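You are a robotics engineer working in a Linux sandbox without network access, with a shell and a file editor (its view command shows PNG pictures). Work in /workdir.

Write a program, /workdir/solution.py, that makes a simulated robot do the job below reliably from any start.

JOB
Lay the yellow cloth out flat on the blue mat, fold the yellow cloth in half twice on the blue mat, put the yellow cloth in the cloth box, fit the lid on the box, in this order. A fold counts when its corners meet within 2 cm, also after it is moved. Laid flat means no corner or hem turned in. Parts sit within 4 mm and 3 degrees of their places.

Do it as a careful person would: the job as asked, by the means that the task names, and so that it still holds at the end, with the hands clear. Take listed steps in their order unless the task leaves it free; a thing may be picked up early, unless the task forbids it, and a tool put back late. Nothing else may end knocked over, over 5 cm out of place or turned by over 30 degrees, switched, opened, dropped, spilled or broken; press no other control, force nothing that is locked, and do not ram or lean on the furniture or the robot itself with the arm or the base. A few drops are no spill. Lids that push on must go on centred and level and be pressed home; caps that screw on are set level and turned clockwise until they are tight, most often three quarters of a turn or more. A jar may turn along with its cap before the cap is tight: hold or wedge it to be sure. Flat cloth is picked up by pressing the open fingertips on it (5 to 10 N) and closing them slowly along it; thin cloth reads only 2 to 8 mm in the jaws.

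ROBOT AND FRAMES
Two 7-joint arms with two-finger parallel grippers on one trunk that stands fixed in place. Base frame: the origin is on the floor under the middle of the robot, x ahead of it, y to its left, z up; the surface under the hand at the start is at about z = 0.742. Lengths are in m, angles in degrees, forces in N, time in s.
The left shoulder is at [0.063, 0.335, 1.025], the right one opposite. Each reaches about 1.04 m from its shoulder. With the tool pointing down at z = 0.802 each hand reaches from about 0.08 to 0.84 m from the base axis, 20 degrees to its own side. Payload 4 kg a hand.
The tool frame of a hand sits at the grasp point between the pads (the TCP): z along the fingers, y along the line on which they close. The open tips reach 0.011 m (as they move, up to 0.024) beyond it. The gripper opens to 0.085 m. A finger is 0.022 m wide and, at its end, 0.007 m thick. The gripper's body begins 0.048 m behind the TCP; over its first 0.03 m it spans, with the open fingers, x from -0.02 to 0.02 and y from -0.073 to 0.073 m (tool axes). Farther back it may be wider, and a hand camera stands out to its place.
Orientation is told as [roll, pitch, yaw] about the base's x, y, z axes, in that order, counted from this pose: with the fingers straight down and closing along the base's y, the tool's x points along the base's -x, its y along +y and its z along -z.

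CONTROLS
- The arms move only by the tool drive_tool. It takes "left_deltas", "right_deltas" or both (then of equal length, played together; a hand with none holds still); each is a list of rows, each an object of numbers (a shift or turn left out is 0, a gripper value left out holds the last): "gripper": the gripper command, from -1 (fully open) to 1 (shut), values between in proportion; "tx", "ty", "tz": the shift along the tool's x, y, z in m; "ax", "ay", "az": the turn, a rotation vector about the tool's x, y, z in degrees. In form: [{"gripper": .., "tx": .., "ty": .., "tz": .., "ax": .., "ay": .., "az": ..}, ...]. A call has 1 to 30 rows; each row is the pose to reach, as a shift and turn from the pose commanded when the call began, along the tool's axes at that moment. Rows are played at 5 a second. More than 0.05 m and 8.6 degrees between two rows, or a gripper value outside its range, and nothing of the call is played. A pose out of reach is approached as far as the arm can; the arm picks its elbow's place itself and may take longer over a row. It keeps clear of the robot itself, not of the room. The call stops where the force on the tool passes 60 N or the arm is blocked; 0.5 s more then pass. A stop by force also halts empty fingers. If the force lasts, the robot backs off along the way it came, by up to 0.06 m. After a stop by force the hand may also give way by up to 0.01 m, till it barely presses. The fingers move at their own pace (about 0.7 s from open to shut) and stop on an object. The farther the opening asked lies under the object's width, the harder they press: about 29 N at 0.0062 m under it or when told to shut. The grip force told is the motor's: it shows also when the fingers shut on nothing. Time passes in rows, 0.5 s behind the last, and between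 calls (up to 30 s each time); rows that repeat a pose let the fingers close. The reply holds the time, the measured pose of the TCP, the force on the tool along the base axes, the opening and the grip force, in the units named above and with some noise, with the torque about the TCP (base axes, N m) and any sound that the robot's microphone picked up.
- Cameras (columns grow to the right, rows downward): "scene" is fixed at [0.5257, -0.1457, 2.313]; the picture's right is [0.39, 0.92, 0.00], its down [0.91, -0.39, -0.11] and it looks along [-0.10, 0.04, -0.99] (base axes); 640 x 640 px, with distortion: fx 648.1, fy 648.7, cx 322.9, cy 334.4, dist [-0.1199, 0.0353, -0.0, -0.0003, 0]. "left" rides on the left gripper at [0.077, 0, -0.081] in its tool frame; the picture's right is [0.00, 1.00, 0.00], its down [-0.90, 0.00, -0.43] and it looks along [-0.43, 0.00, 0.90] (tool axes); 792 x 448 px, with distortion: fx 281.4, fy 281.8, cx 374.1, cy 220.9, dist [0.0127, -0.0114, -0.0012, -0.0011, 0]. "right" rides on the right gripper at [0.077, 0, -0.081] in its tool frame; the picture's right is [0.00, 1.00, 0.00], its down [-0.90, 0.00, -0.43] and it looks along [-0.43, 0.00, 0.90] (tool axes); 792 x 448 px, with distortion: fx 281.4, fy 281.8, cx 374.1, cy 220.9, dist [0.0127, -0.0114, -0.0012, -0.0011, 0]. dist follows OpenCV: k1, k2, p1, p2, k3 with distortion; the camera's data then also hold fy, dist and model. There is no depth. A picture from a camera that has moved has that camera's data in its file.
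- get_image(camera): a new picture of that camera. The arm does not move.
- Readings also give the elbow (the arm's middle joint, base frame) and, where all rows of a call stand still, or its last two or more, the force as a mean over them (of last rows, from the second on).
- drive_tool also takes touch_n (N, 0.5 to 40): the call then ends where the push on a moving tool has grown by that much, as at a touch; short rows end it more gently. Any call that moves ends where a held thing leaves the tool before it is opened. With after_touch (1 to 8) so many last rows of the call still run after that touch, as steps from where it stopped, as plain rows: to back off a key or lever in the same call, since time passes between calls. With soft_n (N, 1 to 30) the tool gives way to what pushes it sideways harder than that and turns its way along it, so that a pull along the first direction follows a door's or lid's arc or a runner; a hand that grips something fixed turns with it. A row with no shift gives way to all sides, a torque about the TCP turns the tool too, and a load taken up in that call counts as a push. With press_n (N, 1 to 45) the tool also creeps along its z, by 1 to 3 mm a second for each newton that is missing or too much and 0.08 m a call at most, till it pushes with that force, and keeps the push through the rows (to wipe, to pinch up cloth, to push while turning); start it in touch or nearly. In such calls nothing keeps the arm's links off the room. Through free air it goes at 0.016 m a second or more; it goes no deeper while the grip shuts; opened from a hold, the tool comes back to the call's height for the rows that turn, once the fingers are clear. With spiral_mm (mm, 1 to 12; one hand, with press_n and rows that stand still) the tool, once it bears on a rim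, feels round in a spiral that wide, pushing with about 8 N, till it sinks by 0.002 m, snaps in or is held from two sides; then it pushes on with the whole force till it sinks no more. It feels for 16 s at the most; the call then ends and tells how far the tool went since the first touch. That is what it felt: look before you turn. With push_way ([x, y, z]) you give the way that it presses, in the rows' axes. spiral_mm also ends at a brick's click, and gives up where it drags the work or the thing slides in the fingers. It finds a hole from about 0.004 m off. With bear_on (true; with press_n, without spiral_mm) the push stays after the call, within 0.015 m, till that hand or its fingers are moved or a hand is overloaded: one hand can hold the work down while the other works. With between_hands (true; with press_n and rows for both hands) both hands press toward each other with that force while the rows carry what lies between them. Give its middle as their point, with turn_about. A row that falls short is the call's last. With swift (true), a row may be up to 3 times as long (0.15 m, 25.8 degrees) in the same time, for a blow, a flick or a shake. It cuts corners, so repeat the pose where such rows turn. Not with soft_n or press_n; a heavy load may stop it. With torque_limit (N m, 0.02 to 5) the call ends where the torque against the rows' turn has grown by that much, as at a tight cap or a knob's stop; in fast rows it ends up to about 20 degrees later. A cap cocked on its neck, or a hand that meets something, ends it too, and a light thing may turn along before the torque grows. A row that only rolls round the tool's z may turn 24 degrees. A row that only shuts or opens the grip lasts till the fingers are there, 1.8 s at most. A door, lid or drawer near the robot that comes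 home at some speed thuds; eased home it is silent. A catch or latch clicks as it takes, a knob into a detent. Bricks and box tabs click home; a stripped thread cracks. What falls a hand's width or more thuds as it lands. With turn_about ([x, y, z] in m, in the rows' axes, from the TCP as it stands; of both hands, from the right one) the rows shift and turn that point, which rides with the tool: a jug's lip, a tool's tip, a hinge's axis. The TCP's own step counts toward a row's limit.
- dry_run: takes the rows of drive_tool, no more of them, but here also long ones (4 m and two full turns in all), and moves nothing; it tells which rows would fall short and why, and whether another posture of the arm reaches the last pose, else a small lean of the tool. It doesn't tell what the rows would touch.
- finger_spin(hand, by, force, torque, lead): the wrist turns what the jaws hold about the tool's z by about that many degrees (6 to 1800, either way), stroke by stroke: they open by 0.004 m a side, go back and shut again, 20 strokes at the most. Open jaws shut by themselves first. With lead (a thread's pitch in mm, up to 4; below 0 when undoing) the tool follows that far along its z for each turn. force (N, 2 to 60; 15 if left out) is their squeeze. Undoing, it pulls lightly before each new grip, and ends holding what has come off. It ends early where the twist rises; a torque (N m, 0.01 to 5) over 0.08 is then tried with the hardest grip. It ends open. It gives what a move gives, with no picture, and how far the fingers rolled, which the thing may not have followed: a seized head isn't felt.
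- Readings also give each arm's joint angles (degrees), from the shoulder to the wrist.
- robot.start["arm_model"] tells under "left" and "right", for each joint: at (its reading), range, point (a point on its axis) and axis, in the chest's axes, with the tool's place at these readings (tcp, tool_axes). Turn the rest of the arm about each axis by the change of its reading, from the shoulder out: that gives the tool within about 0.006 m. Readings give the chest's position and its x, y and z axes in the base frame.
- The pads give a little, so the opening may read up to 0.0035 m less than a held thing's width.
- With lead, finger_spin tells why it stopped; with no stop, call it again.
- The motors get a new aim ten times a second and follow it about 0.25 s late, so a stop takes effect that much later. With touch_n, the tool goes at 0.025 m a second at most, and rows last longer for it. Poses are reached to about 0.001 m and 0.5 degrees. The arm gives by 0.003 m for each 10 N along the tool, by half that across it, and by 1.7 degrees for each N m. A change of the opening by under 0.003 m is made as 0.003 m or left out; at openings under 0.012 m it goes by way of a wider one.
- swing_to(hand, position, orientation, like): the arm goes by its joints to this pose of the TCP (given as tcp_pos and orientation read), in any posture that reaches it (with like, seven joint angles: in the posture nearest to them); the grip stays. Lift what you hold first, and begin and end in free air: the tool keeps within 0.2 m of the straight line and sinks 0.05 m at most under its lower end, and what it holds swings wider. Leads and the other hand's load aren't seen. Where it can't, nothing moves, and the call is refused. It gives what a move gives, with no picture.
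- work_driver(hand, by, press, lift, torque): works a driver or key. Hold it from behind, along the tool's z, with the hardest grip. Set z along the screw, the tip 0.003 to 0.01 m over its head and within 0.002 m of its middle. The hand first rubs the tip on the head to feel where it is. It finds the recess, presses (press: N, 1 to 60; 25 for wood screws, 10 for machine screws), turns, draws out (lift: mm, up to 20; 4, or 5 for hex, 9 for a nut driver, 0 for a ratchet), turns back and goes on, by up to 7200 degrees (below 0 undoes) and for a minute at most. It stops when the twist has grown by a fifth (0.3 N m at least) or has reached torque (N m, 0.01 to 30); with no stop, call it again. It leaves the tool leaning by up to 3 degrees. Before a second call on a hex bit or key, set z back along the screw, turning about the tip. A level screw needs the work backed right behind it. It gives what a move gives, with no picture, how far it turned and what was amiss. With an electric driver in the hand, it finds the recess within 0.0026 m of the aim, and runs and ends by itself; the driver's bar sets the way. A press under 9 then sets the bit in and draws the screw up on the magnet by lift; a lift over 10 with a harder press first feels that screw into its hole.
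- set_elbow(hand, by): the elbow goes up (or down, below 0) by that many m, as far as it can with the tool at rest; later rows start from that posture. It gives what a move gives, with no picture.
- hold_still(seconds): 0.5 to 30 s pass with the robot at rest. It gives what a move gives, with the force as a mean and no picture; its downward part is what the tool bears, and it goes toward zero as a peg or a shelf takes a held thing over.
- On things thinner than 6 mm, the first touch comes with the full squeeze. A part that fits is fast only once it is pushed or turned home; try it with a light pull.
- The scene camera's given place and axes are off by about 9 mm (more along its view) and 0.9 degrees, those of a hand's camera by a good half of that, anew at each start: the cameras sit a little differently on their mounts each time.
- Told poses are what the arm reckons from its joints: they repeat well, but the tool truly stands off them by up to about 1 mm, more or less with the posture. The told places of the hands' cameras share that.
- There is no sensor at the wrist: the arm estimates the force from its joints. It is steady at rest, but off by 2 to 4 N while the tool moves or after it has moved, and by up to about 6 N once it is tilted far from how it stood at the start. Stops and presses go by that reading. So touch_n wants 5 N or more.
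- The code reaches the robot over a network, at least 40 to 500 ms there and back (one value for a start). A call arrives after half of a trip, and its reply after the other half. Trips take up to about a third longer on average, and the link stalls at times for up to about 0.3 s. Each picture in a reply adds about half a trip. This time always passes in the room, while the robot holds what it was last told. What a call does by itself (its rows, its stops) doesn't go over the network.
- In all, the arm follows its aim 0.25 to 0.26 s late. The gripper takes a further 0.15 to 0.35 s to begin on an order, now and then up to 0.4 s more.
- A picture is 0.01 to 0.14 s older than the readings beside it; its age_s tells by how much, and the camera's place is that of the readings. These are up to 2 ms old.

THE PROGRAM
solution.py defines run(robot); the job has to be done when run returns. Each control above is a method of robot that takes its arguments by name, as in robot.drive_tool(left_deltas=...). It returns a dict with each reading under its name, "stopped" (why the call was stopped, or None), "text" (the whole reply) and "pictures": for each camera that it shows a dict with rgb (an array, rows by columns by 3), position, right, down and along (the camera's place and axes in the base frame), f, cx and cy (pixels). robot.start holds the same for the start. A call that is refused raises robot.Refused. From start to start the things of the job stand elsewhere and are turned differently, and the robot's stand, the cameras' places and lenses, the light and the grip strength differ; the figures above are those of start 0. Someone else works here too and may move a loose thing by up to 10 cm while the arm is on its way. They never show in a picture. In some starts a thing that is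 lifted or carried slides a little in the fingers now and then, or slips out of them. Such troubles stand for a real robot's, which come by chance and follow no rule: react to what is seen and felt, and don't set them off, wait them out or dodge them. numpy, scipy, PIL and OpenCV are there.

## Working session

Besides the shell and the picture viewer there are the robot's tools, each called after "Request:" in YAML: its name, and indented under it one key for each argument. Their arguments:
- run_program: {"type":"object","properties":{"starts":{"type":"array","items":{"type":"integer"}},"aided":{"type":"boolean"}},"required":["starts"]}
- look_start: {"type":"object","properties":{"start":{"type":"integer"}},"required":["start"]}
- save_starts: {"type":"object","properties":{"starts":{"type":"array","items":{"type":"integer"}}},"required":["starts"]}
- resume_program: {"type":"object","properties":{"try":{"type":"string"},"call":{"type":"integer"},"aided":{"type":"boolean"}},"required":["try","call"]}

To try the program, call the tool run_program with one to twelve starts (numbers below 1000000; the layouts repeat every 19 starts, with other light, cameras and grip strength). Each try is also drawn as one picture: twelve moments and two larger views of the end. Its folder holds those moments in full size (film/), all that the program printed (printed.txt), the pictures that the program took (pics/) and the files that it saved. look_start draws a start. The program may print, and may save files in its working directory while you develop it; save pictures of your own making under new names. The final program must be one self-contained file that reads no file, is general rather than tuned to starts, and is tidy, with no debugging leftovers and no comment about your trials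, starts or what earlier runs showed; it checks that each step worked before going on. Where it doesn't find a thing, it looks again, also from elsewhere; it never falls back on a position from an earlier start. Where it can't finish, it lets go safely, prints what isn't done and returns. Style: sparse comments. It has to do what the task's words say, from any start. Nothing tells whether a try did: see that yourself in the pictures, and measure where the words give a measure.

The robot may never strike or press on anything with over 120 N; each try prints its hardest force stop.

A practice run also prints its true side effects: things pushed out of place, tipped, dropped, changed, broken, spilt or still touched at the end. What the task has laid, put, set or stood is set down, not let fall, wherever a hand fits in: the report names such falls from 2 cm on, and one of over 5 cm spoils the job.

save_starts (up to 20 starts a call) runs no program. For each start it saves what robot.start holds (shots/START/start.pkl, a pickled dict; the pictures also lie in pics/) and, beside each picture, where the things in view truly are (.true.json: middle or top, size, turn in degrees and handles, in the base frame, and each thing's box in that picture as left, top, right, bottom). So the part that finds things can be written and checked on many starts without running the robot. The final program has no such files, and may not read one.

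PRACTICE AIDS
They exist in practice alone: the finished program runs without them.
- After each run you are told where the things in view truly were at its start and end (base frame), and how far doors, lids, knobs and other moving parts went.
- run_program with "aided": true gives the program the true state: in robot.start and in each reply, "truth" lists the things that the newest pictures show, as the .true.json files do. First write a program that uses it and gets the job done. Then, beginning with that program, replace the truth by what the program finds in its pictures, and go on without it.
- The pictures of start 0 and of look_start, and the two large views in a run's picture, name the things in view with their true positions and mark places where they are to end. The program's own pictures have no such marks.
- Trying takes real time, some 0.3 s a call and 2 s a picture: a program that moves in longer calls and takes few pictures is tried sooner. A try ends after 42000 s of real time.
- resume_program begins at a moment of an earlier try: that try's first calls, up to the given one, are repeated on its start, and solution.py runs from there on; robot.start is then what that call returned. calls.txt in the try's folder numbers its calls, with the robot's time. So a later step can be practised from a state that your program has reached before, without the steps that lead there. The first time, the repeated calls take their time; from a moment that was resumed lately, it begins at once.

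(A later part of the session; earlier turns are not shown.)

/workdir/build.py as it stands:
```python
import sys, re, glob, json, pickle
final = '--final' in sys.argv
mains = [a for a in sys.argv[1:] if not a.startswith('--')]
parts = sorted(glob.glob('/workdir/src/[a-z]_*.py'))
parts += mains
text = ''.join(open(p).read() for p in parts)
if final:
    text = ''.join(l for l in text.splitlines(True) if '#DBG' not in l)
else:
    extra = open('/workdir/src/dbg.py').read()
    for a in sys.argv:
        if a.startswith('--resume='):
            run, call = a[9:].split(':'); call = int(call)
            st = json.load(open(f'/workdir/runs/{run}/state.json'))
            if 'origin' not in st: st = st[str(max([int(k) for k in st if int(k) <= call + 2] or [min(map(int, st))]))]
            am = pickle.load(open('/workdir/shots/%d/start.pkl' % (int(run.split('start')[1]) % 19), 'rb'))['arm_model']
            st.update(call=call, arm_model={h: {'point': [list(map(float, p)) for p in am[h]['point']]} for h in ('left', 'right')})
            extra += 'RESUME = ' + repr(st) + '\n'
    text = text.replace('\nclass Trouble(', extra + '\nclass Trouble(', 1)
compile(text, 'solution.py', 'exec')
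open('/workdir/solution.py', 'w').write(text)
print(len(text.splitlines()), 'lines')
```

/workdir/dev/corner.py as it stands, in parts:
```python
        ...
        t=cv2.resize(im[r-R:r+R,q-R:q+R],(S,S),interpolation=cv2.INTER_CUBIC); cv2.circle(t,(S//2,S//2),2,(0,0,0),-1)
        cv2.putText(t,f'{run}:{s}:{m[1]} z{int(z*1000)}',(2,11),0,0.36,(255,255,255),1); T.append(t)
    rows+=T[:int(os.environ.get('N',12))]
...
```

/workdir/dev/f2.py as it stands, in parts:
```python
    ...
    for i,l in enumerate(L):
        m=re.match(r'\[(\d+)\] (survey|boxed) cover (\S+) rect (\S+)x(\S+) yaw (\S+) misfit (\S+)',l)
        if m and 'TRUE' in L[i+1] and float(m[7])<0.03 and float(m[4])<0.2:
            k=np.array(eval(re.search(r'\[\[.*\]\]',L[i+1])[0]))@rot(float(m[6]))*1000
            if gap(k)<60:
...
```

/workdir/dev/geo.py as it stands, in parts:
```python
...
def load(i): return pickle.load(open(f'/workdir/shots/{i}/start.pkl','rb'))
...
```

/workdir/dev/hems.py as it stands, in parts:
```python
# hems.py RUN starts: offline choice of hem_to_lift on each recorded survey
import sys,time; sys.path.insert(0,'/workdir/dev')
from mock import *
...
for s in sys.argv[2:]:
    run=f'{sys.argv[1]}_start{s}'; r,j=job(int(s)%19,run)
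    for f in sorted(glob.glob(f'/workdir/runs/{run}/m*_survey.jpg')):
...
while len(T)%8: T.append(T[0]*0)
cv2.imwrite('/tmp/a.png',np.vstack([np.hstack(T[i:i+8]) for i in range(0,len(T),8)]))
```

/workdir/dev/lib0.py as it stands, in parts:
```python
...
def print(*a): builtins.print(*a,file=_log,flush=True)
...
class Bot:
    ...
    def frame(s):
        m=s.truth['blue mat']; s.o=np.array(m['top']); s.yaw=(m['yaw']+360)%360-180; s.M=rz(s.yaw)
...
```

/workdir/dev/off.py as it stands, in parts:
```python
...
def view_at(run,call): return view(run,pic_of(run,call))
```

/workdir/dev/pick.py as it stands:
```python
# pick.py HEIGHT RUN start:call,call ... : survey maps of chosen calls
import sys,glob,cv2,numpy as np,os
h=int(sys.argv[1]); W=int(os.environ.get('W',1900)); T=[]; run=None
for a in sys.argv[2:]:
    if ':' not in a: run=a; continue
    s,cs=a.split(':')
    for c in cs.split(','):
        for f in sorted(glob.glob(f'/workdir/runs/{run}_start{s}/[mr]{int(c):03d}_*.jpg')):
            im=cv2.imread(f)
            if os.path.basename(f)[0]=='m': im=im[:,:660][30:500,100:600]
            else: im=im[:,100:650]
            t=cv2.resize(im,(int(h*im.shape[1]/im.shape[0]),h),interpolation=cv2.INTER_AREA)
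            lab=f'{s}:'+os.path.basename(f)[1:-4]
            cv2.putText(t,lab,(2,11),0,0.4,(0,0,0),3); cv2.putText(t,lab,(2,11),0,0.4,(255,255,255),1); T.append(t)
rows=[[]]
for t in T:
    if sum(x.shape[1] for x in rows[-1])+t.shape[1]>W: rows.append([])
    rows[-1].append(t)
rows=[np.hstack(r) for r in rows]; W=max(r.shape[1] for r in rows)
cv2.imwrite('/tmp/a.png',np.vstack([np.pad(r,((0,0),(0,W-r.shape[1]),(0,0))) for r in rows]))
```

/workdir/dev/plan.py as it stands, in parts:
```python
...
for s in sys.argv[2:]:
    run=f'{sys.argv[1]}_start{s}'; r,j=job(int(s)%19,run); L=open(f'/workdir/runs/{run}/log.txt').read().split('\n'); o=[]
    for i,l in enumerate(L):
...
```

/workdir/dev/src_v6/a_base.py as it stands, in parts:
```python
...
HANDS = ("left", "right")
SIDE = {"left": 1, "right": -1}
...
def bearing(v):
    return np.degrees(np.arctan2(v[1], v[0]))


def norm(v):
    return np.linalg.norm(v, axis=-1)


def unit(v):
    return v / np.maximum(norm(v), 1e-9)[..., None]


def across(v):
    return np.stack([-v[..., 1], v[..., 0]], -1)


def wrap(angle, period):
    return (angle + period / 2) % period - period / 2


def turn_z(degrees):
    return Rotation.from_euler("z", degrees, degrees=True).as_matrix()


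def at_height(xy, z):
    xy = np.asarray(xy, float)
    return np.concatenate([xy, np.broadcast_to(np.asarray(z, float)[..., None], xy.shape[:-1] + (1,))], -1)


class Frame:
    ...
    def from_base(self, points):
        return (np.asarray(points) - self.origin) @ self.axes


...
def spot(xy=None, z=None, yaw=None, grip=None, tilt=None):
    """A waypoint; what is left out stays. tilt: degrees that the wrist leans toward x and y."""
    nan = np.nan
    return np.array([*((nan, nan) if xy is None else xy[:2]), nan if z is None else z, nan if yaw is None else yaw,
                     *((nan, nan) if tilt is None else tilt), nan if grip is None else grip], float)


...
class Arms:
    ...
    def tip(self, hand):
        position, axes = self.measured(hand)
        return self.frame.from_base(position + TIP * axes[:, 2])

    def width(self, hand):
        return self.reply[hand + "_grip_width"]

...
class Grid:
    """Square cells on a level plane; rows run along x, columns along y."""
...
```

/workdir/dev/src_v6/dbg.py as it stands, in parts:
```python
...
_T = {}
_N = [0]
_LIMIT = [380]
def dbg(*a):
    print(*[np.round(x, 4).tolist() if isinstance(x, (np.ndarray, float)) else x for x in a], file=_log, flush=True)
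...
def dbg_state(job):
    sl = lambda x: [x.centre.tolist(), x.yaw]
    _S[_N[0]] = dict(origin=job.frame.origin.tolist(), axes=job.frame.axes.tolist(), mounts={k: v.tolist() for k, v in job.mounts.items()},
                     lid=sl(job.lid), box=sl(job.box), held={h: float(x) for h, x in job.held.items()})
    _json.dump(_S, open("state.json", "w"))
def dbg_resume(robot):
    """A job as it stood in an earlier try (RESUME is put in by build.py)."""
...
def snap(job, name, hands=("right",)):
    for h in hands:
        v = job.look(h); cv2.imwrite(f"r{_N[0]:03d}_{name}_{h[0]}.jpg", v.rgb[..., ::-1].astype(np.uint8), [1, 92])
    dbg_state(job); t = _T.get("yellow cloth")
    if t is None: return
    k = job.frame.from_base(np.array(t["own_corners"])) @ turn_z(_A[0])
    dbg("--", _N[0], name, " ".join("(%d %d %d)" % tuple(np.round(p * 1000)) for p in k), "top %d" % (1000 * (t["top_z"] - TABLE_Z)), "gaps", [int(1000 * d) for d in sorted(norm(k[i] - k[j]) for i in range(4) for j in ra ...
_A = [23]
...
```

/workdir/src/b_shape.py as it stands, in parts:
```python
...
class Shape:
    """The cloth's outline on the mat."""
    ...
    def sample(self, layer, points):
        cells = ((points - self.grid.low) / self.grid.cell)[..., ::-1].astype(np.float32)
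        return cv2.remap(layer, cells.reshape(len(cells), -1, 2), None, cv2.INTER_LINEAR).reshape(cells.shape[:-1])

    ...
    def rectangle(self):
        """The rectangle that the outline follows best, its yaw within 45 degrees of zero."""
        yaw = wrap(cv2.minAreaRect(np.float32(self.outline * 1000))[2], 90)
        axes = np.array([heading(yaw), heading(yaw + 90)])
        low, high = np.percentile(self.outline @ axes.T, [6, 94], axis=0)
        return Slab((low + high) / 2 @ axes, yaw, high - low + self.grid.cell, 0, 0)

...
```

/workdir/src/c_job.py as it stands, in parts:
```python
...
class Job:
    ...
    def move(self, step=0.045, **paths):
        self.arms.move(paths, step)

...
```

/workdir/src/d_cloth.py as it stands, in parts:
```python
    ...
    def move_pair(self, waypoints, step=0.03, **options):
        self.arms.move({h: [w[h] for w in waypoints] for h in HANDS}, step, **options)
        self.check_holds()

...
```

```bash
cd /workdir && cat > dev/fv.py <<'EOF'
# fv.py RUN starts : flat / halved / quartered / boxed maps with true corners
import sys,re; sys.path.insert(0,'/workdir/dev')
from off import *
rows=[]; H=int(os.environ.get('H',330))
for s in sys.argv[2:]:
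    run=f'{sys.argv[1]}_start{s}'; L=open(f'/workdir/runs/{run}/log.txt').read().split('\n'); T=[]
    for i,l in enumerate(L):
        m=re.match(r'\[(\d+)\] (survey|boxed) cover (\S+) rect (\S+)x(\S+) yaw (\S+) misfit (\S+)',l)
        if not m or 'TRUE' not in L[i+1]: continue
        nxt=next((x for x in L[i+2:i+6] if x.startswith('STEP')),'')
        if not(m[2]=='boxed' or 'fold' in nxt or 'box' in nxt): continue
        k=np.array(eval(re.search(r'\[\[.*\]\]',L[i+1])[0])); v=view_at(run,int(m[1])); sh=Shape([v]); r=sh.rectangle()
        size=r.size+0.04; cell=size[0]/H if size[0]>0.3 or size[1]<0.3 else size[1]/H
        g=Grid(-size/2,size/2,cell); R=turn_z(r.yaw)[:2,:2]
        im=np.ascontiguousarray(v.sample(at_height(r.centre+g.xy@R.T,0.003 if m[2]=='survey' else 0.007))[0][...,::-1].astype(np.uint8))
        for j,p in enumerate(k):
            q=(((p[:2]-r.centre)@R+size/2)/cell)[::-1].astype(int); cv2.circle(im,tuple(map(int,q)),2,[(0,0,255),(0,255,0),(255,0,255),(0,0,0)][j],-1)
        if size[0]<0.3<size[1]: im=np.ascontiguousarray(np.rot90(im))
        im=cv2.resize(im,(im.shape[1],H)); cv2.putText(im,f'{s}:{m[1]}',(2,11),0,0.4,(255,255,255),1); T.append(im)
    rows.append(np.hstack(T[-4:]))
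W=max(r.shape[1] for r in rows)
cv2.imwrite('/tmp/a.png',np.vstack([np.pad(r,((0,0),(0,W-r.shape[1]),(0,0))) for r in rows]))
EOF
H=400 python3 dev/fv.py 059 0 1 11 14
```

```text
(no output)
```

View /tmp/a.png

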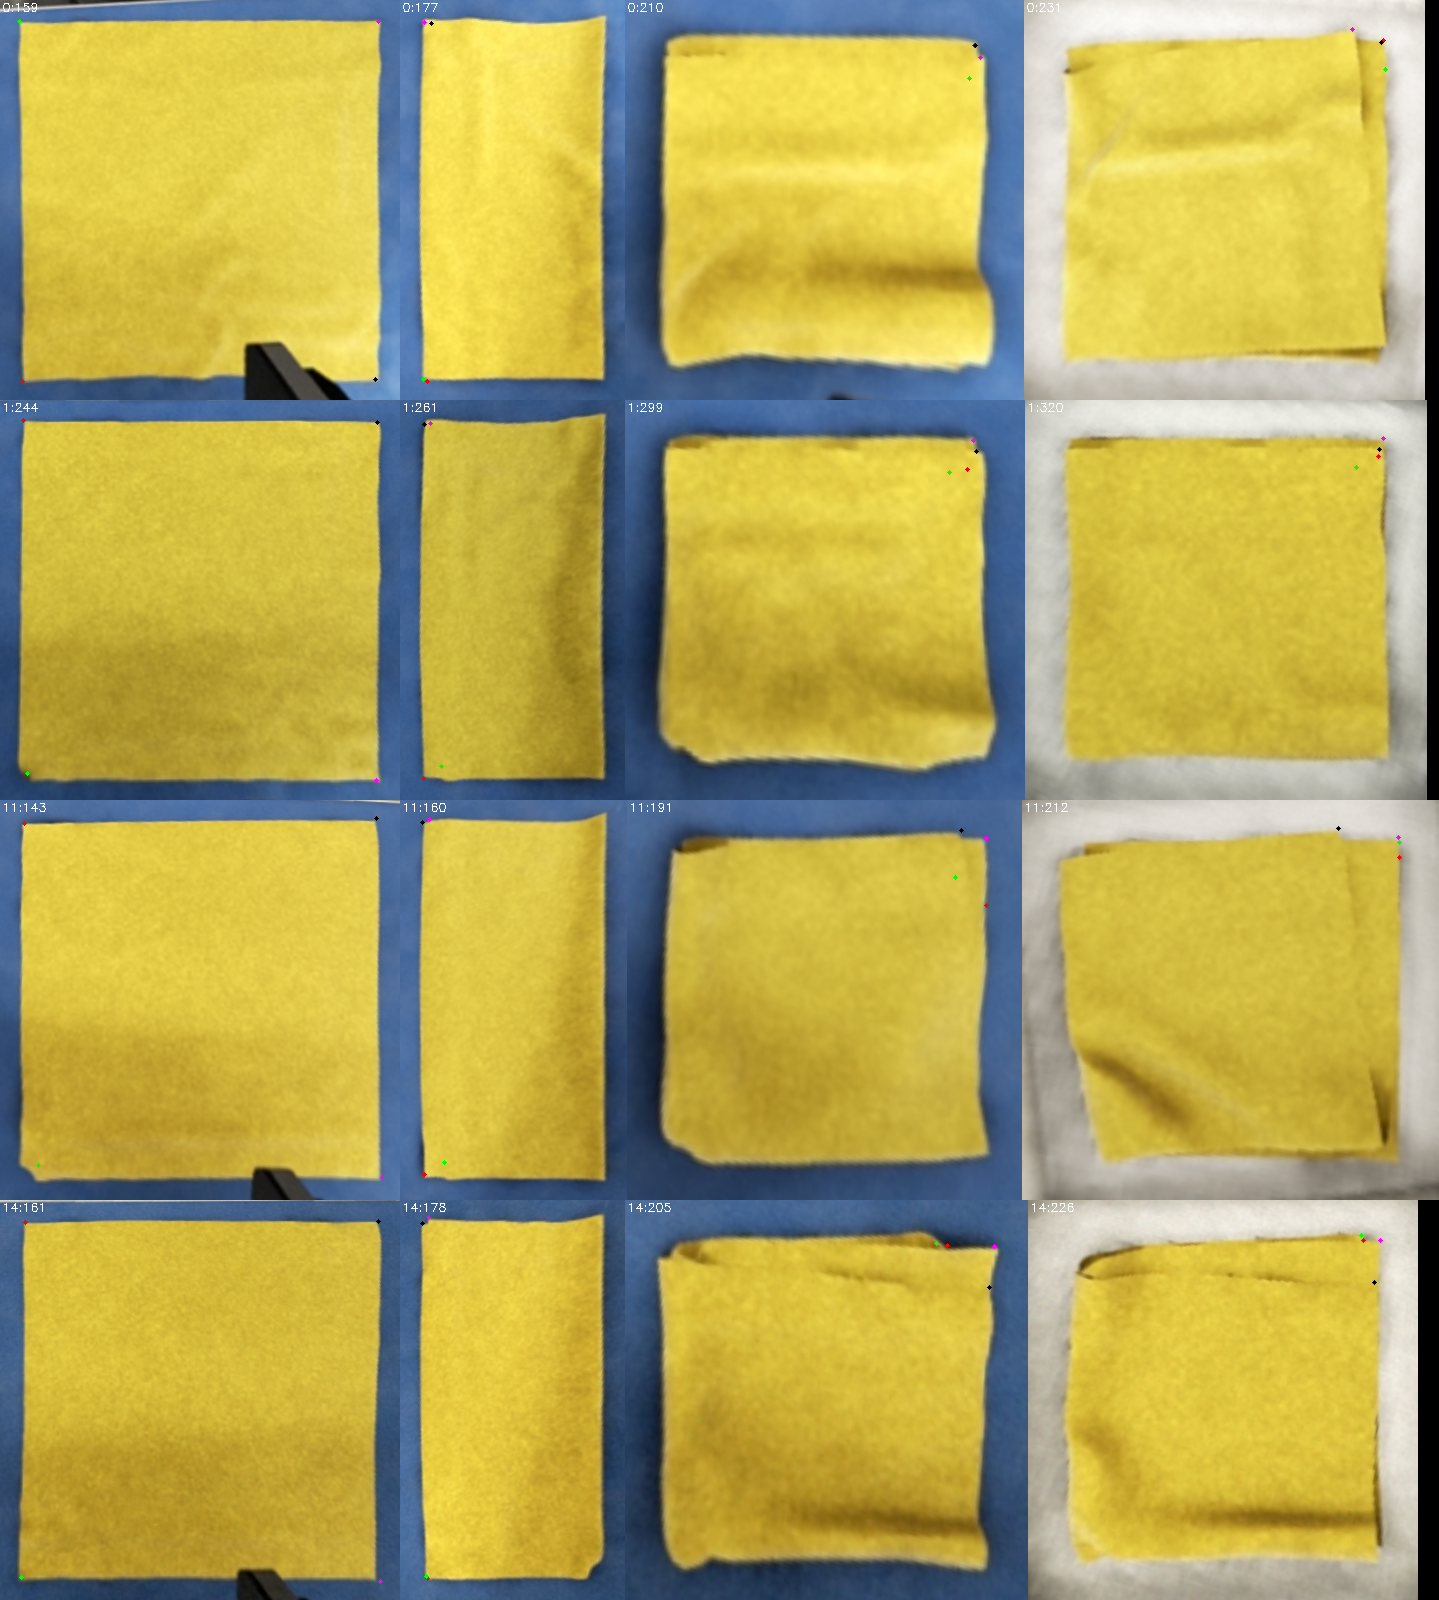

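```bash
cd /workdir && for i in 0 1 2 4 6 8 9 11 13 14 15 17; do echo "== $i"; grep -E "^STRIP|^-- [0-9]+ (drag|pinch|up|hang|gather|drawn|boxed)|^STEP (the sec|putt)|^GRIP|^MISS" runs/059_start$i/log.txt | sed -n '/STEP the second/,/boxed\|STEP open/p' | awk '/^STRIP/{printf "S%s ", $0; next} {print}' | sed -E 's/SSTRIP \[[^]]*\] /strip/; s/ gaps.*//; s/ +/ /g' | grep -vE "^STEP" | head -14 | cut -c1-150; done | head -120
```

```text
== 0
strip[] 1 -- 179 drag (-106 -126 1) (-110 -124 1) (-114 233 6) (-107 231 1) top 14
strip[4, 4, 4, 3, 2, 2, 2, 2] 10 -- 186 drag (-98 -124 1) (-94 -120 2) (-94 233 6) (-93 232 1) top 17
strip[7, 8, 8, 7, 7, 7, 7, 6, 5, 5, 5] 22 -- 192 drag (-98 -124 1) (-92 -119 2) (-95 229 6) (-94 232 1) top 13
GRIP 0 l:1.6/29 r:1.6/29
-- 202 pinch (-98 -106 1) (-92 -100 2) (-98 212 5) (-97 214 1) top 38
-- 203 up (-98 40 21) (-78 42 24) (-79 78 26) (-86 44 23) top 203
-- 204 hang (-90 188 22) (-62 191 20) (-72 226 27) (-83 197 28) top 204
GRIP 0 r:2.7/29
-- 221 gather (-86 135 1) (-67 134 1) (-81 131 9) (-87 136 2) top 33
-- 222 drawn (-130 19 1) (-112 14 1) (-127 10 8) (-130 19 2) top 52
-- 223 drawn (-189 -230 5) (-173 -232 5) (-196 -245 12) (-187 -231 6) top 36
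-- 232 boxed (-146 -260 5) (-130 -258 5) (-151 -278 11) (-145 -261 6) top 23
== 1
strip[] 1 -- 263 drag (-122 -118 1) (-103 -107 1) (-113 236 1) (-119 235 7) top 16
strip[2, 2, 2, 2, 2, 2, 2] 7 -- 270 drag (-102 -117 3) (-93 -105 1) (-102 234 1) (-98 233 9) top 20
strip[6, 6, 6, 6, 5, 5, 5, 5, 5, 5] 20 -- 276 drag (-102 -117 4) (-93 -105 0) (-102 234 1) (-100 231 9) top 13
strip[7, 7, 7, 6, 6, 6, 6, 6, 6, 5] 10 -- 282 drag (-103 -115 5) (-93 -105 0) (-102 234 1) (-99 230 9) top 12
GRIP 0 l:1.5/31 r:2.0/10
-- 292 pinch (-104 -97 1) (-94 -88 1) (-101 220 1) (-97 216 8) top 35
-- 293 up (-89 43 24) (-90 67 33) (-98 66 22) (-92 83 27) top 203
-- 294 hang (-68 186 21) (-75 213 33) (-89 216 27) (-81 232 29) top 203
GRIP 0 r:3.2/30
-- 310 gather (-72 141 1) (-71 132 3) (-89 146 2) (-83 144 10) top 32
-- 311 drawn (-102 18 1) (-103 8 3) (-117 26 2) (-111 23 10) top 52
-- 312 drawn (-178 -231 5) (-173 -244 7) (-187 -227 7) (-183 -229 15) top 37
-- 321 boxed (-129 -259 5) (-122 -271 7) (-139 -257 7) (-133 -259 15) top 19
== 2
strip[] 0 -- 210 drag (-113 -116 1) (-109 242 1) (-100 245 1) (-105 -112 1) top 15
strip[2, 2, 2] 1 -- 217 drag (-93 -116 1) (-92 237 2) (-92 245 2) (-97 -112 1) top 15
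strip[6, 7, 7, 8, 11, 12, 11, 9, 6, 6, 6, 6] 15 -- 223 drag (-94 -112 1) (-91 237 2) (-92 244 2) (-96 -111 1) top 13
GRIP 0 l:1.6/33 r:1.6/33
-- 233 pinch (-97 -96 1) (-91 221 2) (-92 228 1) (-100 -95 1) top 35
-- 234 up (-87 53 23) (-85 80 24) (-90 76 21) (-92 60 22) top 202
-- 235 hang (-68 197 18) (-77 234 27) (-83 228 27) (-79 204 22) top 201
GRIP 0 r:2.8/33
-- 251 gather (-68 141 1) (-75 135 4) (-86 142 2) (-77 143 1) top 36
-- 252 drawn (-94 37 1) (-104 37 4) (-108 48 2) (-102 44 1) top 53
-- 253 drawn (-211 -192 5) (-205 -194 8) (-213 -186 7) (-213 -188 6) top 41
-- 262 boxed (-123 -255 5) (-116 -256 8) (-128 -250 7) (-127 -252 6) top 32
== 4
strip[] 0 -- 120 drag (-114 240 3) (-116 -115 1) (-109 -117 1) (-105 241 1) top 15
strip[2, 2, 3, 3, 3, 3] 6 -- 127 drag (-93 239 4) (-98 -113 1) (-98 -117 1) (-95 238 1) top 17
strip[5, 6, 6, 6, 7, 7, 7, 8, 9, 10, 9, 9] 15 -- 133 drag (-94 237 4) (-97 -112 1) (-98 -117 1) (-95 238 1) top 11
GRIP 0 l:1.5/29 r:0.0/23
MISS ['right']
GRIP 0 r:1.5/29
-- 148 pinch (-91 221 4) (-107 -80 1) (-100 -97 2) (-94 222 1) top 40
-- 149 up (-87 88 22) (-98 60 37) (-94 55 22) (-96 80 27) top 199
-- 150 hang (-81 234 25) (-84 182 33) (-83 200 22) (-88 229 31) top 197
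GRIP 0 r:2.8/29
-- 166 gather (-77 134 6) (-80 125 1) (-74 141 1) (-79 137 3) top 33
-- 167 drawn (-111 30 6) (-117 23 1) (-105 34 1) (-111 34 3) top 53
-- 168 drawn (-200 -210 10) (-200 -211 5) (-195 -206 6) (-198 -206 7) top 38
-- 177 boxed (-129 -278 10) (-127 -277 5) (-124 -271 6) (-127 -272 7) top 24
== 6
strip[] 2 -- 121 drag (-100 -104 3) (-96 -109 1) (-81 248 2) (-84 247 1) top 13
strip[11, 11, 12, 12, 12, 12, 12, 12, 11, 12, 12, 11] 17 -- 128 drag (-80 -105 4) (-89 -108 1) (-81 246 4) (-65 244 2) top 19
GRIP 0 l:1.6/30 r:1.6/30
-- 138 pinch (-82 -88 3) (-91 -91 1) (-82 229 4) (-67 229 2) top 33
-- 139 up (-68 57 26) (-76 64 21) (-79 78 23) (-69 73 26) top 200
-- 140 hang (-48 204 21) (-60 209 21) (-69 233 29) (-60 228 31) top 200
GRIP 0 r:3.2/10
-- 156 gather (-56 147 1) (-62 157 1) (-74 150 2) (-65 146 3) top 34
-- 157 drawn (-97 57 1) (-97 67 1) (-109 67 2) (-107 55 3) top 52
-- 158 drawn (-243 -145 5) (-243 -140 6) (-251 -141 8) (-252 -157 8) top 40
-- 167 boxed (-127 -250 5) (-130 -247 6) (-137 -251 8) (-130 -264 8) top 29
== 8
strip[] 0 -- 257 drag (-94 -122 6) (-93 231 1) (-89 234 1) (-88 -125 6) top 14
strip[2, 3, 4, 5, 5, 4, 5, 5, 6, 6, 7] 13 -- 264 drag (-75 -123 5) (-75 230 2) (-87 230 1) (-72 -126 5) top 19
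strip[2, 2, 4, 4, 5, 5, 5, 5, 5, 6, 6, 6] 12 -- 270 drag (-75 -123 5) (-75 230 2) (-87 230 1) (-72 -126 5) top 18
strip[3, 4, 4, 5, 7, 6, 7, 7, 7, 7, 8] 16 -- 276 drag (-74 -122 5) (-74 228 2) (-87 230 1) (-72 -126 5) top 18
GRIP 0 l:2.1/21 r:2.1/20
-- 286 pinch (-75 -106 6) (-76 213 2) (-87 213 1) (-74 -111 6) top 39
-- 287 up (-69 28 27) (-74 60 27) (-82 45 20) (-71 27 25) top 200
-- 288 hang (-51 177 18) (-69 216 29) (-77 199 26) (-58 174 27) top 199
GRIP 0 l:2.1/19
GRIP 0 r:2.4/5
GRIP 1 r:2.1/21
GRIP 0 l:2.1/20 r:2.1/21
GRIP 0 l:2.1/21 r:2.1/21
== 9
strip[] 0 -- 265 drag (-103 238 1) (-100 -116 3) (-90 -121 1) (-99 236 1) top 15
strip[5, 5, 5, 5, 5, 5, 5, 5, 5, 6, 5, 5] 20 -- 272 drag (-82 238 1) (-82 -113 3) (-90 -117 1) (-85 237 1) top 26
strip[6, 6, 6, 6, 7, 7, 7, 7, 7, 9, 8, 8] 21 -- 278 drag (-82 236 2) (-82 -113 3) (-90 -117 1) (-85 237 1) top 24
GRIP 0 l:1.7/34 r:0.0/28
MISS ['right']
GRIP 0 r:1.4/34
-- 293 pinch (-98 205 2) (-89 -86 3) (-100 -86 1) (-104 204 1) top 42
-- 294 up (-101 88 53) (-66 69 19) (-81 72 19) (-109 72 56) top 206
-- 295 hang (-94 224 50) (-46 184 11) (-63 203 8) (-96 211 52) top 202
GRIP 0 l:2.0/34
GRIP 0 r:1.7/34
GRIP 0 l:2.0/34 r:2.0/34
-- 353 pinch (-197 225 1) (-204 -127 1) (116 -139 1) (121 215 1) top 30
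-- 354 up (55 218 25) (-91 -99 28) (-93 -108 28) (58 210 25) top 199
== 11
strip[] 0 -- 162 drag (-112 -114 7) (-91 -101 2) (-107 241 1) (-114 239 2) top 15
strip[9, 8, 8, 7, 7, 6, 5, 5, 5, 5] 19 -- 169 drag (-90 -114 10) (-91 -101 9) (-96 243 1) (-92 237 3) top 18
GRIP 0 l:1.6/35 r:0.0/28
MISS ['right']
GRIP 0 r:1.6/34
-- 184 pinch (-94 -94 10) (-95 -82 10) (-99 226 1) (-106 207 2) top 36
-- 185 up (-74 44 14) (-79 40 36) (-96 66 21) (-103 78 42) top 201
-- 186 hang (-53 197 8) (-65 186 37) (-91 228 27) (-97 235 46) top 200
GRIP 0 r:2.4/15
-- 202 gather (-52 147 1) (-68 130 1) (-90 147 1) (-92 127 4) top 39
-- 203 drawn (-82 31 1) (-100 20 1) (-115 45 1) (-126 27 4) top 56
-- 204 drawn (-191 -198 5) (-198 -194 5) (-203 -192 7) (-214 -210 8) top 48
-- 213 boxed (-112 -248 5) (-120 -247 5) (-123 -247 8) (-132 -280 7) top 32
== 13
strip[] 0 -- 318 drag (-95 241 1) (-95 -115 6) (-107 -117 4) (-91 222 1) top 18
strip[] 0 -- 325 drag (-83 240 1) (-82 -115 9) (-85 -112 8) (-74 222 1) top 22
strip[4, 4, 5, 6, 5, 6, 7, 6, 4, 4, 4] 13 -- 331 drag (-83 240 1) (-81 -113 10) (-85 -111 10) (-75 221 1) top 20
strip[5, 5, 7, 7, 6, 7, 8, 7, 5, 5, 5, 5] 17 -- 337 drag (-83 240 1) (-81 -113 10) (-84 -110 10) (-75 221 1) top 20
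strip[5, 6, 8, 8, 7, 8, 9, 8, 6, 6, 6, 6] 22 -- 343 drag (-83 240 1) (-81 -113 11) (-84 -110 10) (-75 221 1) top 20
GRIP 0 l:4.0/4 r:1.5/39
GRIP 1 l:4.4/6
GRIP 2 l:3.6/13
-- 355 pinch (-82 224 1) (-86 -97 10) (-86 -95 10) (-74 205 1) top 36
```

```bash
cd /workdir && for f in $(ls dev/x*.py | sort -V); do echo "$f: $(grep -m2 -E '^\s*#|"""' $f | cut -c1-140 | tr '\n' ' ') $(grep -E '^def ' $f | cut -c5-40 | tr '\n' ' ')"; done; grep -h '"""' dev/src_v[1-4]/f_fold.py dev/src_v[12]/[de]*.py 2>/dev/null | sort -u | grep -iE "fold|layer|crease" | cut -c1-200
```

```text
dev/x1.py:  run(robot): 
dev/x2.py:         # name, left yaw, inset along x, inset along y, opening, inner finger fixed  run(robot): 
dev/x3.py:  run(robot): 
dev/x4.py:  four(shape): stretch(job, pair, length): flatten(job): run(robot): 
dev/x5.py:  four(shape): run(robot): 
dev/x6.py:         # outer finger's distance inside the hem, opening, press, lean  run(robot): 
dev/x7.py:  four(shape): run(robot): 
dev/x8.py:  run(robot): 
dev/x9.py:  run(robot): 
dev/x9_m3.py:  run(robot): 
dev/x10.py:  run(robot): 
dev/x11.py:  held_lid(job, hand): run(robot): 
dev/x12.py:  run(robot): 
dev/x13.py:  
dev/x14.py:         # pinch across the diagonal at the tent         # pinch further in and shake  run(robot): 
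dev/x15.py:  run(robot): 
dev/x16.py:  run(robot): 
dev/x17.py:  run(robot): 
dev/x18.py:  run(robot): 
dev/x19.py:  tr(job, name): run(robot): 
dev/x20.py:  run(robot): 
dev/x21.py:  run(robot): 
dev/x22.py:  run(robot): 
dev/x23.py:  run(robot): 
dev/x24.py:  run(robot): 
        """Drag the upper layer toward the crease till a strip of the lower one shows. Returns the middle of that strip's hem."""
        """Fold across the first crease. At the open edge the fingers bear on the lower layer, which brings the upper one along."""
        """Gather all layers at the second crease and lay the cloth in the box."""
        """Halve the cloth and leave it askew, so that the arms pass each other at the second fold."""
        """Pinch up a ridge from one hand to the other. Returns whether it runs through the middle of all layers.
        """Pinch up a ridge that runs from one hand to the other through the middle of all layers."""
        """Pinch up the top layer at these corners."""
        """Push the upper layer back from the open edge. Returns the middle of the lower layer's hem."""
        """Whether the cloth lies in the box, still folded."""
```

```bash
cd /workdir && W=1800 python3 dev/pick.py 360 059 2:233,235,236 6:138,140,141 8:286,288,289 0:202,204,205; cat dev/x6.py | head -40; cat dev/x24.py
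```

```text
def run(robot):
    job = dbg_resume(robot); arms = job.arms
    def truth(name):
        views = [job.look(h) for h in HANDS]
        dbg(name); dbg_map(name, job, views[:1] if name != "lift" else views); return dbg_truth(job.frame)
    try:
        K = truth("start")
        # outer finger's distance inside the hem, opening, press, lean
        for variants in ({"left": (0.007, 0.04, 0.0042, 0), "right": (-0.004, 0.055, 0.0025, 1.5)},
                         {"left": (-0.004, 0.065, 0.003, 1.5), "right": (0.004, 0.05, 0.0042, 0)},
                         {"left": (-0.003, 0.045, 0.003, 1.5), "right": (0.007, 0.045, 0.0055, 0)}):
            dbg("=====", variants)
            c = {"left": K[[0, 3]], "right": K[[1, 2]]}
            xy = {h: np.array([c[h][:, 0].max() + 0.016, SIDE[h] * ((SIDE[h] * c[h][:, 1]).max() if v[0] < 0 else (SIDE[h] * c[h][:, 1]).min()) - SIDE[h] * (v[0] + v[1] / 2)]) for h, v in variants.items()}
            job.move(0.04, **{h: [job.rise(h, 0.06), spot(xy[h], 0.06, 0, v[1], (0, SIDE[h] * v[3])), spot(z=0.012)] for h, v in variants.items()})
            for h, v in variants.items():
                job.touch(h)
                job.slide_fingers({h: np.array([0, -SIDE[h] * v[1] / 2])}, 0, v[2])
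            job.move(0.015, **{h: spot(z=0.05) for h in HANDS})
            truth("lift")
            for h in HANDS: job.touch(h)
            job.slide_fingers({h: np.array([0, SIDE[h] * 0.03]) for h in HANDS}, 0.06, 0.0025)
            job.move(0.03, **{h: [spot(z=0.05), spot(xy[h] * [1, 0.5] + [0.05, 0.02], 0.22, 0, OPEN, (0, 0)) if h == "left" else spot(xy[h] + [0.05, 0], 0.22, 0, OPEN)] for h in HANDS})
            K = truth("after")
    except Exception:
        dbg(_tb.format_exc()); print(_tb.format_exc()[-60:])

def run(robot):
    job = self = dbg_resume(robot); arms = job.arms; _LIMIT[0] = _N[0] + 60
    try:
        arms.at["right"][3] = wrap(arms.at["right"][3], 360)
        S = {h: a.copy() for h, a in arms.at.items()}
        out = unit(S["left"][:2] - S["right"][:2]); _A[0] = bearing(out); way = -across(out)
        def T(n):
            k = (job.frame.from_base(np.array(_T["yellow cloth"]["own_corners"])) - at_height(arms.tip("right")[:2], 0)) @ turn_z(_A[0])
            dbg("--", _N[0], n, " ".join("(%d %d %d)" % tuple(np.round(p * 1000)) for p in k), "F %.1f" % (arms.force("right")[:2] @ out), "w %.1f" % (1000 * arms.width("right"))); dbg_state(job)
        def at(ahead, z, apart=0.001, dz=0, side=0, lean=0, pitch=0, grip=None):
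            return {h: spot(S[h][:2] + ahead * way + (SIDE[h] * apart + side) * out, z + (h == "left") * dz, None, grip, S[h][4:6] + (h == "right") * (lean * way + pitch * out)) for h in HANDS}
        T("0")
        for z in (0.05, 0.1, 0.15, 0.185):
            self.move_pair([at(0, z)] * 3, 0.02); T("z%.2f" % z)
        snap(self, "a", HANDS)
        for n, w in (("apart3", at(0, 0.185, 0.003)), ("apart5", at(0, 0.185, 0.005)), ("slack", at(0, 0.185, -0.003)), ("back", at(0, 0.185)), ("leftup", at(0, 0.185, -0.0015, 0.04)), ("back", at(0, 0.185)),
                     ("pitchin", at(0, 0.185, pitch=10)), ("pitchout", at(0, 0.185, pitch=-12)), ("back", at(0, 0.185))):
            self.move_pair([w] * 5, 0.02); T(n)
        self.move_pair([at(-0.16, 0.185)] * 4, 0.02); T("carried")
        for p, side in zip(((-0.16, 0.17), (-0.12, 0.148), (-0.03, 0.08), (0.02, 0.035), (0.065, 0.012)), (0, 0.02, 0.05, 0.05, 0.05)):
            self.move_pair([at(*p, side=side)], 0.015); T("lay")
        self.held = {}
        ends = [at(0.077, 0.012, side=0.05, grip=0.03), at(0.092, 0.012, side=0.05, grip=0.06), at(0.115, 0.012, side=0.05), at(0.115, 0.07, side=0.05)]
        self.move(0.01, **{h: [end[h] for end in ends] for h in HANDS}); T("end"); snap(self, "b", HANDS)
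    except Exception:
        dbg(_tb.format_exc()); print(_tb.format_exc()[-60:])
```

View /tmp/a.png

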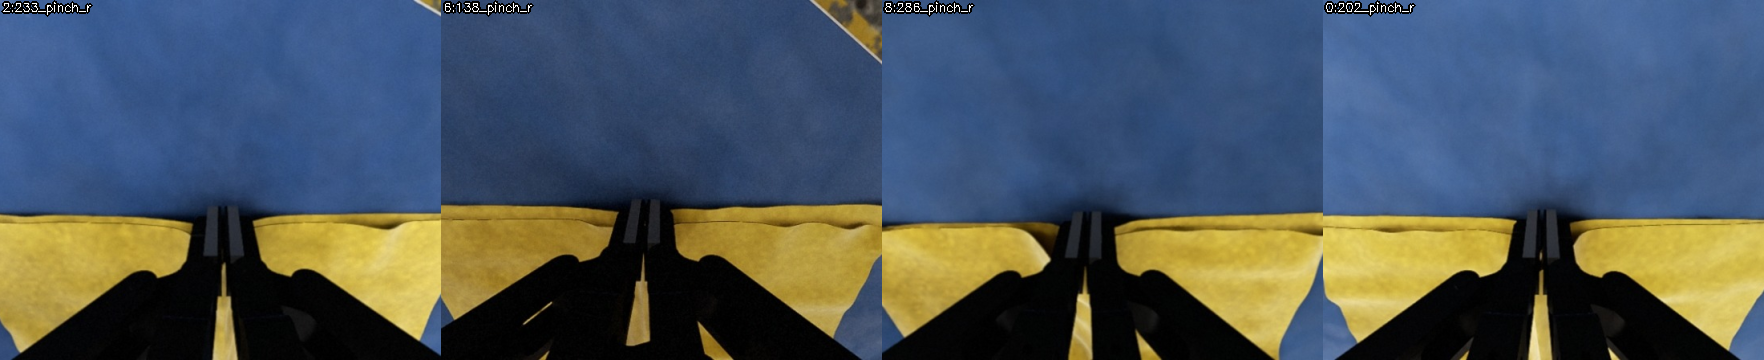

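```bash
cd /workdir && cat > dev/x25.py <<'EOF'

def run(robot):
    job = self = dbg_resume(robot); arms = job.arms; _LIMIT[0] = _N[0] + 60
    try:
        arms.at["right"][3] = wrap(arms.at["right"][3], 360)
        S = {h: a.copy() for h, a in arms.at.items()}
        out = unit(S["left"][:2] - S["right"][:2]); _A[0] = bearing(out); way = -across(out)
        def T(n):
            k = (job.frame.from_base(np.array(_T["yellow cloth"]["own_corners"] + [_T["yellow cloth"]["centre"]])) - at_height(arms.tip("right")[:2], 0)) @ turn_z(_A[0])
            dbg("--", _N[0], n, " ".join("(%d %d %d)" % tuple(np.round(p * 1000)) for p in k), "w %.1f" % (1000 * arms.width("right"))); dbg_state(job)
        def at(ahead, z, apart=0.0, dz=0, side=0, lean=0, pitch=0, grip=None):
            return {h: spot(S[h][:2] + ahead * way + (SIDE[h] * apart + side) * out, z + (h == "left") * dz, None, grip, S[h][4:6] + (h == "right") * (lean * way + pitch * out)) for h in HANDS}
        self.move_pair([at(0, z) for z in (0.14, 0.15, 0.16, 0.17, 0.185, 0.185, 0.185)], 0.015); T("up")
        self.move_pair([at(0, 0.185)] * 12); T("wait"); snap(self, "a", HANDS)
        self.move_pair([at(0, 0.23)] * 6, 0.015); T("high")
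        self.move_pair([at(-0.16, 0.23)] * 3, 0.015); T("carried"); snap(self, "b", HANDS)
        self.move_pair([at(-0.16, 0.23)] * 10); T("wait")
        self.move_pair([at(0, 0.23)] * 3, 0.015); T("back")
        self.move_pair([at(-0.16, 0.23)] * 3, 0.006); T("slow")
        for p in ((-0.16, 0.17), (-0.12, 0.148), (-0.03, 0.08), (0.02, 0.035), (0.065, 0.012)):
            self.move_pair([at(*p)], 0.015); T("lay")
        self.held = {}
        ends = [at(0.077, 0.012, grip=0.03), at(0.092, 0.012, grip=0.06), at(0.115, 0.012), at(0.115, 0.07)]
        self.move(0.01, **{h: [end[h] for end in ends] for h in HANDS}); T("end"); snap(self, "c", HANDS)
    except Exception:
        dbg(_tb.format_exc()); print(_tb.format_exc()[-60:])
EOF
grep -E "^13[5-9] " runs/059_start6/calls.txt | cut -c1-80; python3 -c "
import json;print([t for t in json.load(open('shots/1/pics/000_scene.true.json')) if 'cloth' in t['name']][0])" ; python3 build.py dev/x25.py --resume=059_start6:138
```

```text
135 268.6 s drive_tool
136 277.3 s drive_tool
137 279.1 s drive_tool
138 279.2 s get_image
139 283.1 s drive_tool
1535 linesTraceback (most recent call last):
  File "<string>", line 2, in <module>
    import json;print([t for t in json.load(open('shots/1/pics/000_scene.true.json')) if 'cloth' in t['name']][0])
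                                                                                                    ~^^^^^^^^
TypeError: string indices must be integers, not 'str'
```

```bash
cd /workdir && python3 -c "
import json;d=json.load(open('shots/1/pics/000_scene.true.json'));print(str(d)[:600])"
```

```text
{'time_s': 0.0, 'things': [{'name': 'yellow cloth', 'centre': [0.502, -0.035, 0.761], 'corners': [[0.495, -0.133, 0.753], [0.608, -0.059, 0.749], [0.623, 0.081, 0.743], [0.396, -0.018, 0.745]], 'top_z': 0.81, 'own_corners': [[0.467, -0.006, 0.743], [0.407, -0.074, 0.745], [0.493, -0.112, 0.743], [0.623, 0.081, 0.743]], 'lies_open': 0.27, 'box': [265, 304, 360, 415]}, {'name': 'blue mat', 'top': [0.556, -0.048, 0.742], 'size': [0.487, 1.02], 'yaw': -174.0}, {'name': 'cloth box', 'top': [0.543, -0.396, 0.746], 'size': [0.244, 0.244], 'yaw': -84.0}, {'name': 'box lid', 'centre': [0.572, 0.291, 0.
```

Request:
resume_program:
  try: "059_start6"
  call: 138
  aided: true

```text
start 6: the program ran to its end; ended at 318 s after 19 calls; force stops 0; side effects: none; picture: runs/060_start6/film.png
truly, at the start (base frame, m): yellow cloth middle [0.549, 0.107, 0.761], its own corners [[0.512, 0.133, 0.742], [0.448, 0.062, 0.752], [0.546, 0.023, 0.743], [0.656, 0.195, 0.743]], 29% lying open; blue mat top [0.567, 0.136, 0.742], turned -173.0 degrees; cloth box top [0.56, -0.212, 0.746], turned -83.0 degrees; box lid middle [0.563, 0.466, 0.761], turned 149.0 degrees; cloth box middle [0.56, -0.212, 0.764], turned -83.0 degrees
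truly, at the end (base frame, m): yellow cloth middle [0.523, 0.196, 0.746], its own corners [[0.416, 0.214, 0.743], [0.408, 0.218, 0.743], [0.399, 0.21, 0.746], [0.406, 0.218, 0.745]], 27% lying open; blue mat top [0.567, 0.136, 0.742], turned -173.0 degrees; cloth box top [0.56, -0.212, 0.746], turned -83.0 degrees; box lid middle [0.439, 0.555, 0.761], turned -173.0 degrees; cloth box middle [0.56, -0.212, 0.764], turned -83.0 degrees; green gauge plug middle [1.031, 0.102, 0.749], turned 7.0 degrees; green gauge plug middle [1.073, 0.107, 0.749], turned 7.0 degrees
```

```bash
cd /workdir; grep -E "^-- " runs/060_start6/log.txt | grep -v gaps; ls runs/060_start6/film; python3 - <<'EOF'
import cv2,glob,numpy as np
fs=sorted(glob.glob('/workdir/runs/060_start6/film/*'))
print(cv2.imread(fs[0]).shape)
EOF
W=1800 python3 dev/pick.py 360 060 6:141,142,145,146,156,157
```

```text
-- 139 up (23 -13 26) (14 -8 21) (11 5 24) (21 1 26) (96 -2 110) w 1.6
-- 140 wait (23 -8 26) (14 -5 21) (11 8 24) (21 2 26) (95 -1 110) w 1.6
-- 143 high (23 -9 71) (14 -4 66) (11 7 69) (20 3 71) (95 -1 155) w 1.6
-- 144 carried (21 -14 73) (14 -7 67) (10 3 70) (19 -2 73) (95 -3 157) w 1.6
-- 147 wait (23 -8 73) (14 -1 67) (9 8 70) (18 4 73) (95 -2 156) w 1.6
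-- 148 back (21 -4 71) (13 2 65) (8 10 69) (19 6 71) (95 1 154) w 1.6
-- 149 slow (23 -9 73) (15 -5 67) (11 4 70) (20 0 73) (95 -2 157) w 1.6
-- 150 lay (22 -8 12) (14 -6 7) (10 7 10) (19 3 12) (95 0 96) w 1.6
-- 151 lay (25 5 1) (21 33 1) (12 36 1) (23 40 0) (97 2 76) w 1.6
-- 152 lay (22 88 1) (22 119 0) (12 124 3) (22 126 2) (97 41 29) w 1.6
-- 153 lay (20 131 1) (21 148 1) (9 153 3) (20 155 2) (97 63 10) w 1.6
-- 154 lay (20 149 1) (18 161 1) (6 161 4) (17 163 3) (96 74 4) w 1.6
-- 155 end (18 198 1) (14 205 1) (2 204 4) (13 207 3) (94 120 4) w 60.4
00_0s.png
01_23s.png
02_40s.png
03_60s.png
04_85s.png
05_110s.png
06_128s.png
07_153s.png
08_187s.png
09_227s.png
10_277s.png
11_318s.png
(400, 640, 3)
```

View /tmp/a.png

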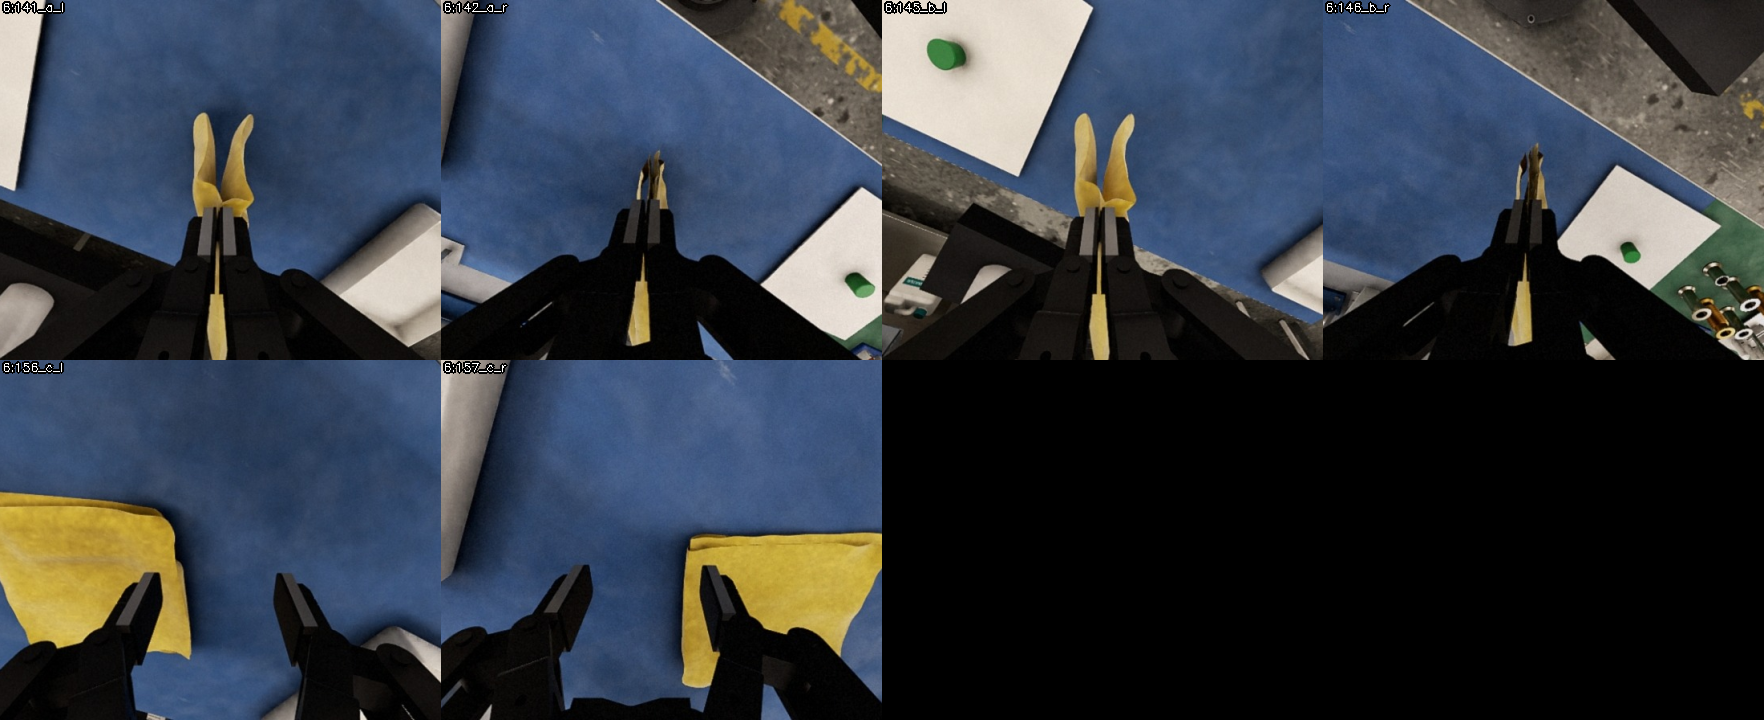

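```bash
cd /workdir && grep -E "^-- " runs/058_*/log.txt | grep -v gaps | tail -9; cat > dev/x26.py <<'EOF'

def run(robot):
    job = self = dbg_resume(robot); arms = job.arms; _LIMIT[0] = _N[0] + 90
    try:
        arms.at["right"][3] = wrap(arms.at["right"][3], 360)
        S = {h: a.copy() for h, a in arms.at.items()}
        out = unit(S["left"][:2] - S["right"][:2]); _A[0] = bearing(out); way = -across(out)
        def T(n):
            k = (job.frame.from_base(np.array(_T["yellow cloth"]["own_corners"] + [_T["yellow cloth"]["centre"]])) - at_height(arms.tip("right")[:2], 0)) @ turn_z(_A[0])
            dbg("--", _N[0], n, " ".join("(%d %d %d)" % tuple(np.round(p * 1000)) for p in k), "w %.1f" % (1000 * arms.width("right")), "G%d" % (1000 * norm(k[:4, None] - k[:4]).max())); dbg_state(job)
        def at(ahead, z, side=0, apart=0.0, dz=0, lean=0, pitch=0, grip=None):
            return {h: spot(S[h][:2] + ahead * way + (SIDE[h] * apart + side) * out, z + (h == "left") * dz, None, grip, S[h][4:6] + (h == "right") * (lean * way + pitch * out)) for h in HANDS}
        self.move_pair([at(0, z) for z in (0.14, 0.15, 0.16, 0.17, 0.185, 0.185, 0.185)], 0.015); T("up")
        P = ((-0.16, 0.17), (-0.12, 0.148), (-0.03, 0.08), (0.02, 0.035), (0.065, 0.012))
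        Q = ((-0.16, 0.175), (-0.12, 0.162), (-0.07, 0.14), (0.0, 0.075), (0.065, 0.012))
        for name, path in (("plain", [at(*p) for p in P]),
                           ("flatstart", [at(*p) for p in Q]),
                           ("side", [at(*p, s) for p, s in zip(P, (-0.04, -0.02, 0.01, 0.02, 0.03))]),
                           ("lateside", [at(*p, s) for p, s in zip(P, (-0.02, -0.02, -0.02, 0.005, 0.03))]),
                           ("sideneg", [at(*p, s) for p, s in zip(P, (0.02, 0.0, -0.03, -0.03, -0.03))]),
                           ("leanback", [at(*p, lean=-15) for p in P]),
                           ("latelean", [at(*p, lean=s) for p, s in zip(P, (0, 0, 0, 15, 35))])):
            self.move_pair([{h: np.where(np.arange(7) == 2, 0.19, path[0][h]) for h in HANDS}] * 6, 0.02); T(name + " hang")
            self.move_pair(path[:3], 0.015); T(" half")
            self.move_pair(path[3:], 0.015); T(" down")
    except Exception:
        dbg(_tb.format_exc()); print(_tb.format_exc()[-60:])
EOF
python3 build.py dev/x26.py --resume=059_start6:138
```

```text
-- 199 pitchout (15 16 30) (22 -9 28) (5 -20 29) (4 -7 28) F 1.3 w 1.6
-- 200 back (21 13 25) (27 -10 24) (6 -16 24) (3 6 22) F -0.1 w 1.6
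-- 201 carried (20 20 25) (27 -3 23) (5 -9 23) (3 12 22) F 0.1 w 1.6
-- 202 lay (19 17 10) (26 -4 9) (4 -9 8) (2 10 7) F 2.1 w 1.6
-- 203 lay (16 34 2) (21 9 1) (-3 17 1) (-5 30 1) F 0.4 w 1.6
-- 204 lay (3 105 4) (6 87 1) (-17 91 1) (-18 100 1) F 1.9 w 1.6
-- 205 lay (18 152 4) (15 134 1) (-4 142 1) (-5 151 1) F 1.6 w 1.6
-- 206 lay (27 166 4) (23 151 1) (2 155 1) (4 164 1) F 0.1 w 1.6
-- 207 end (28 215 4) (23 200 1) (4 205 1) (4 214 1) F 0.5 w 60.8
1536 lines
```

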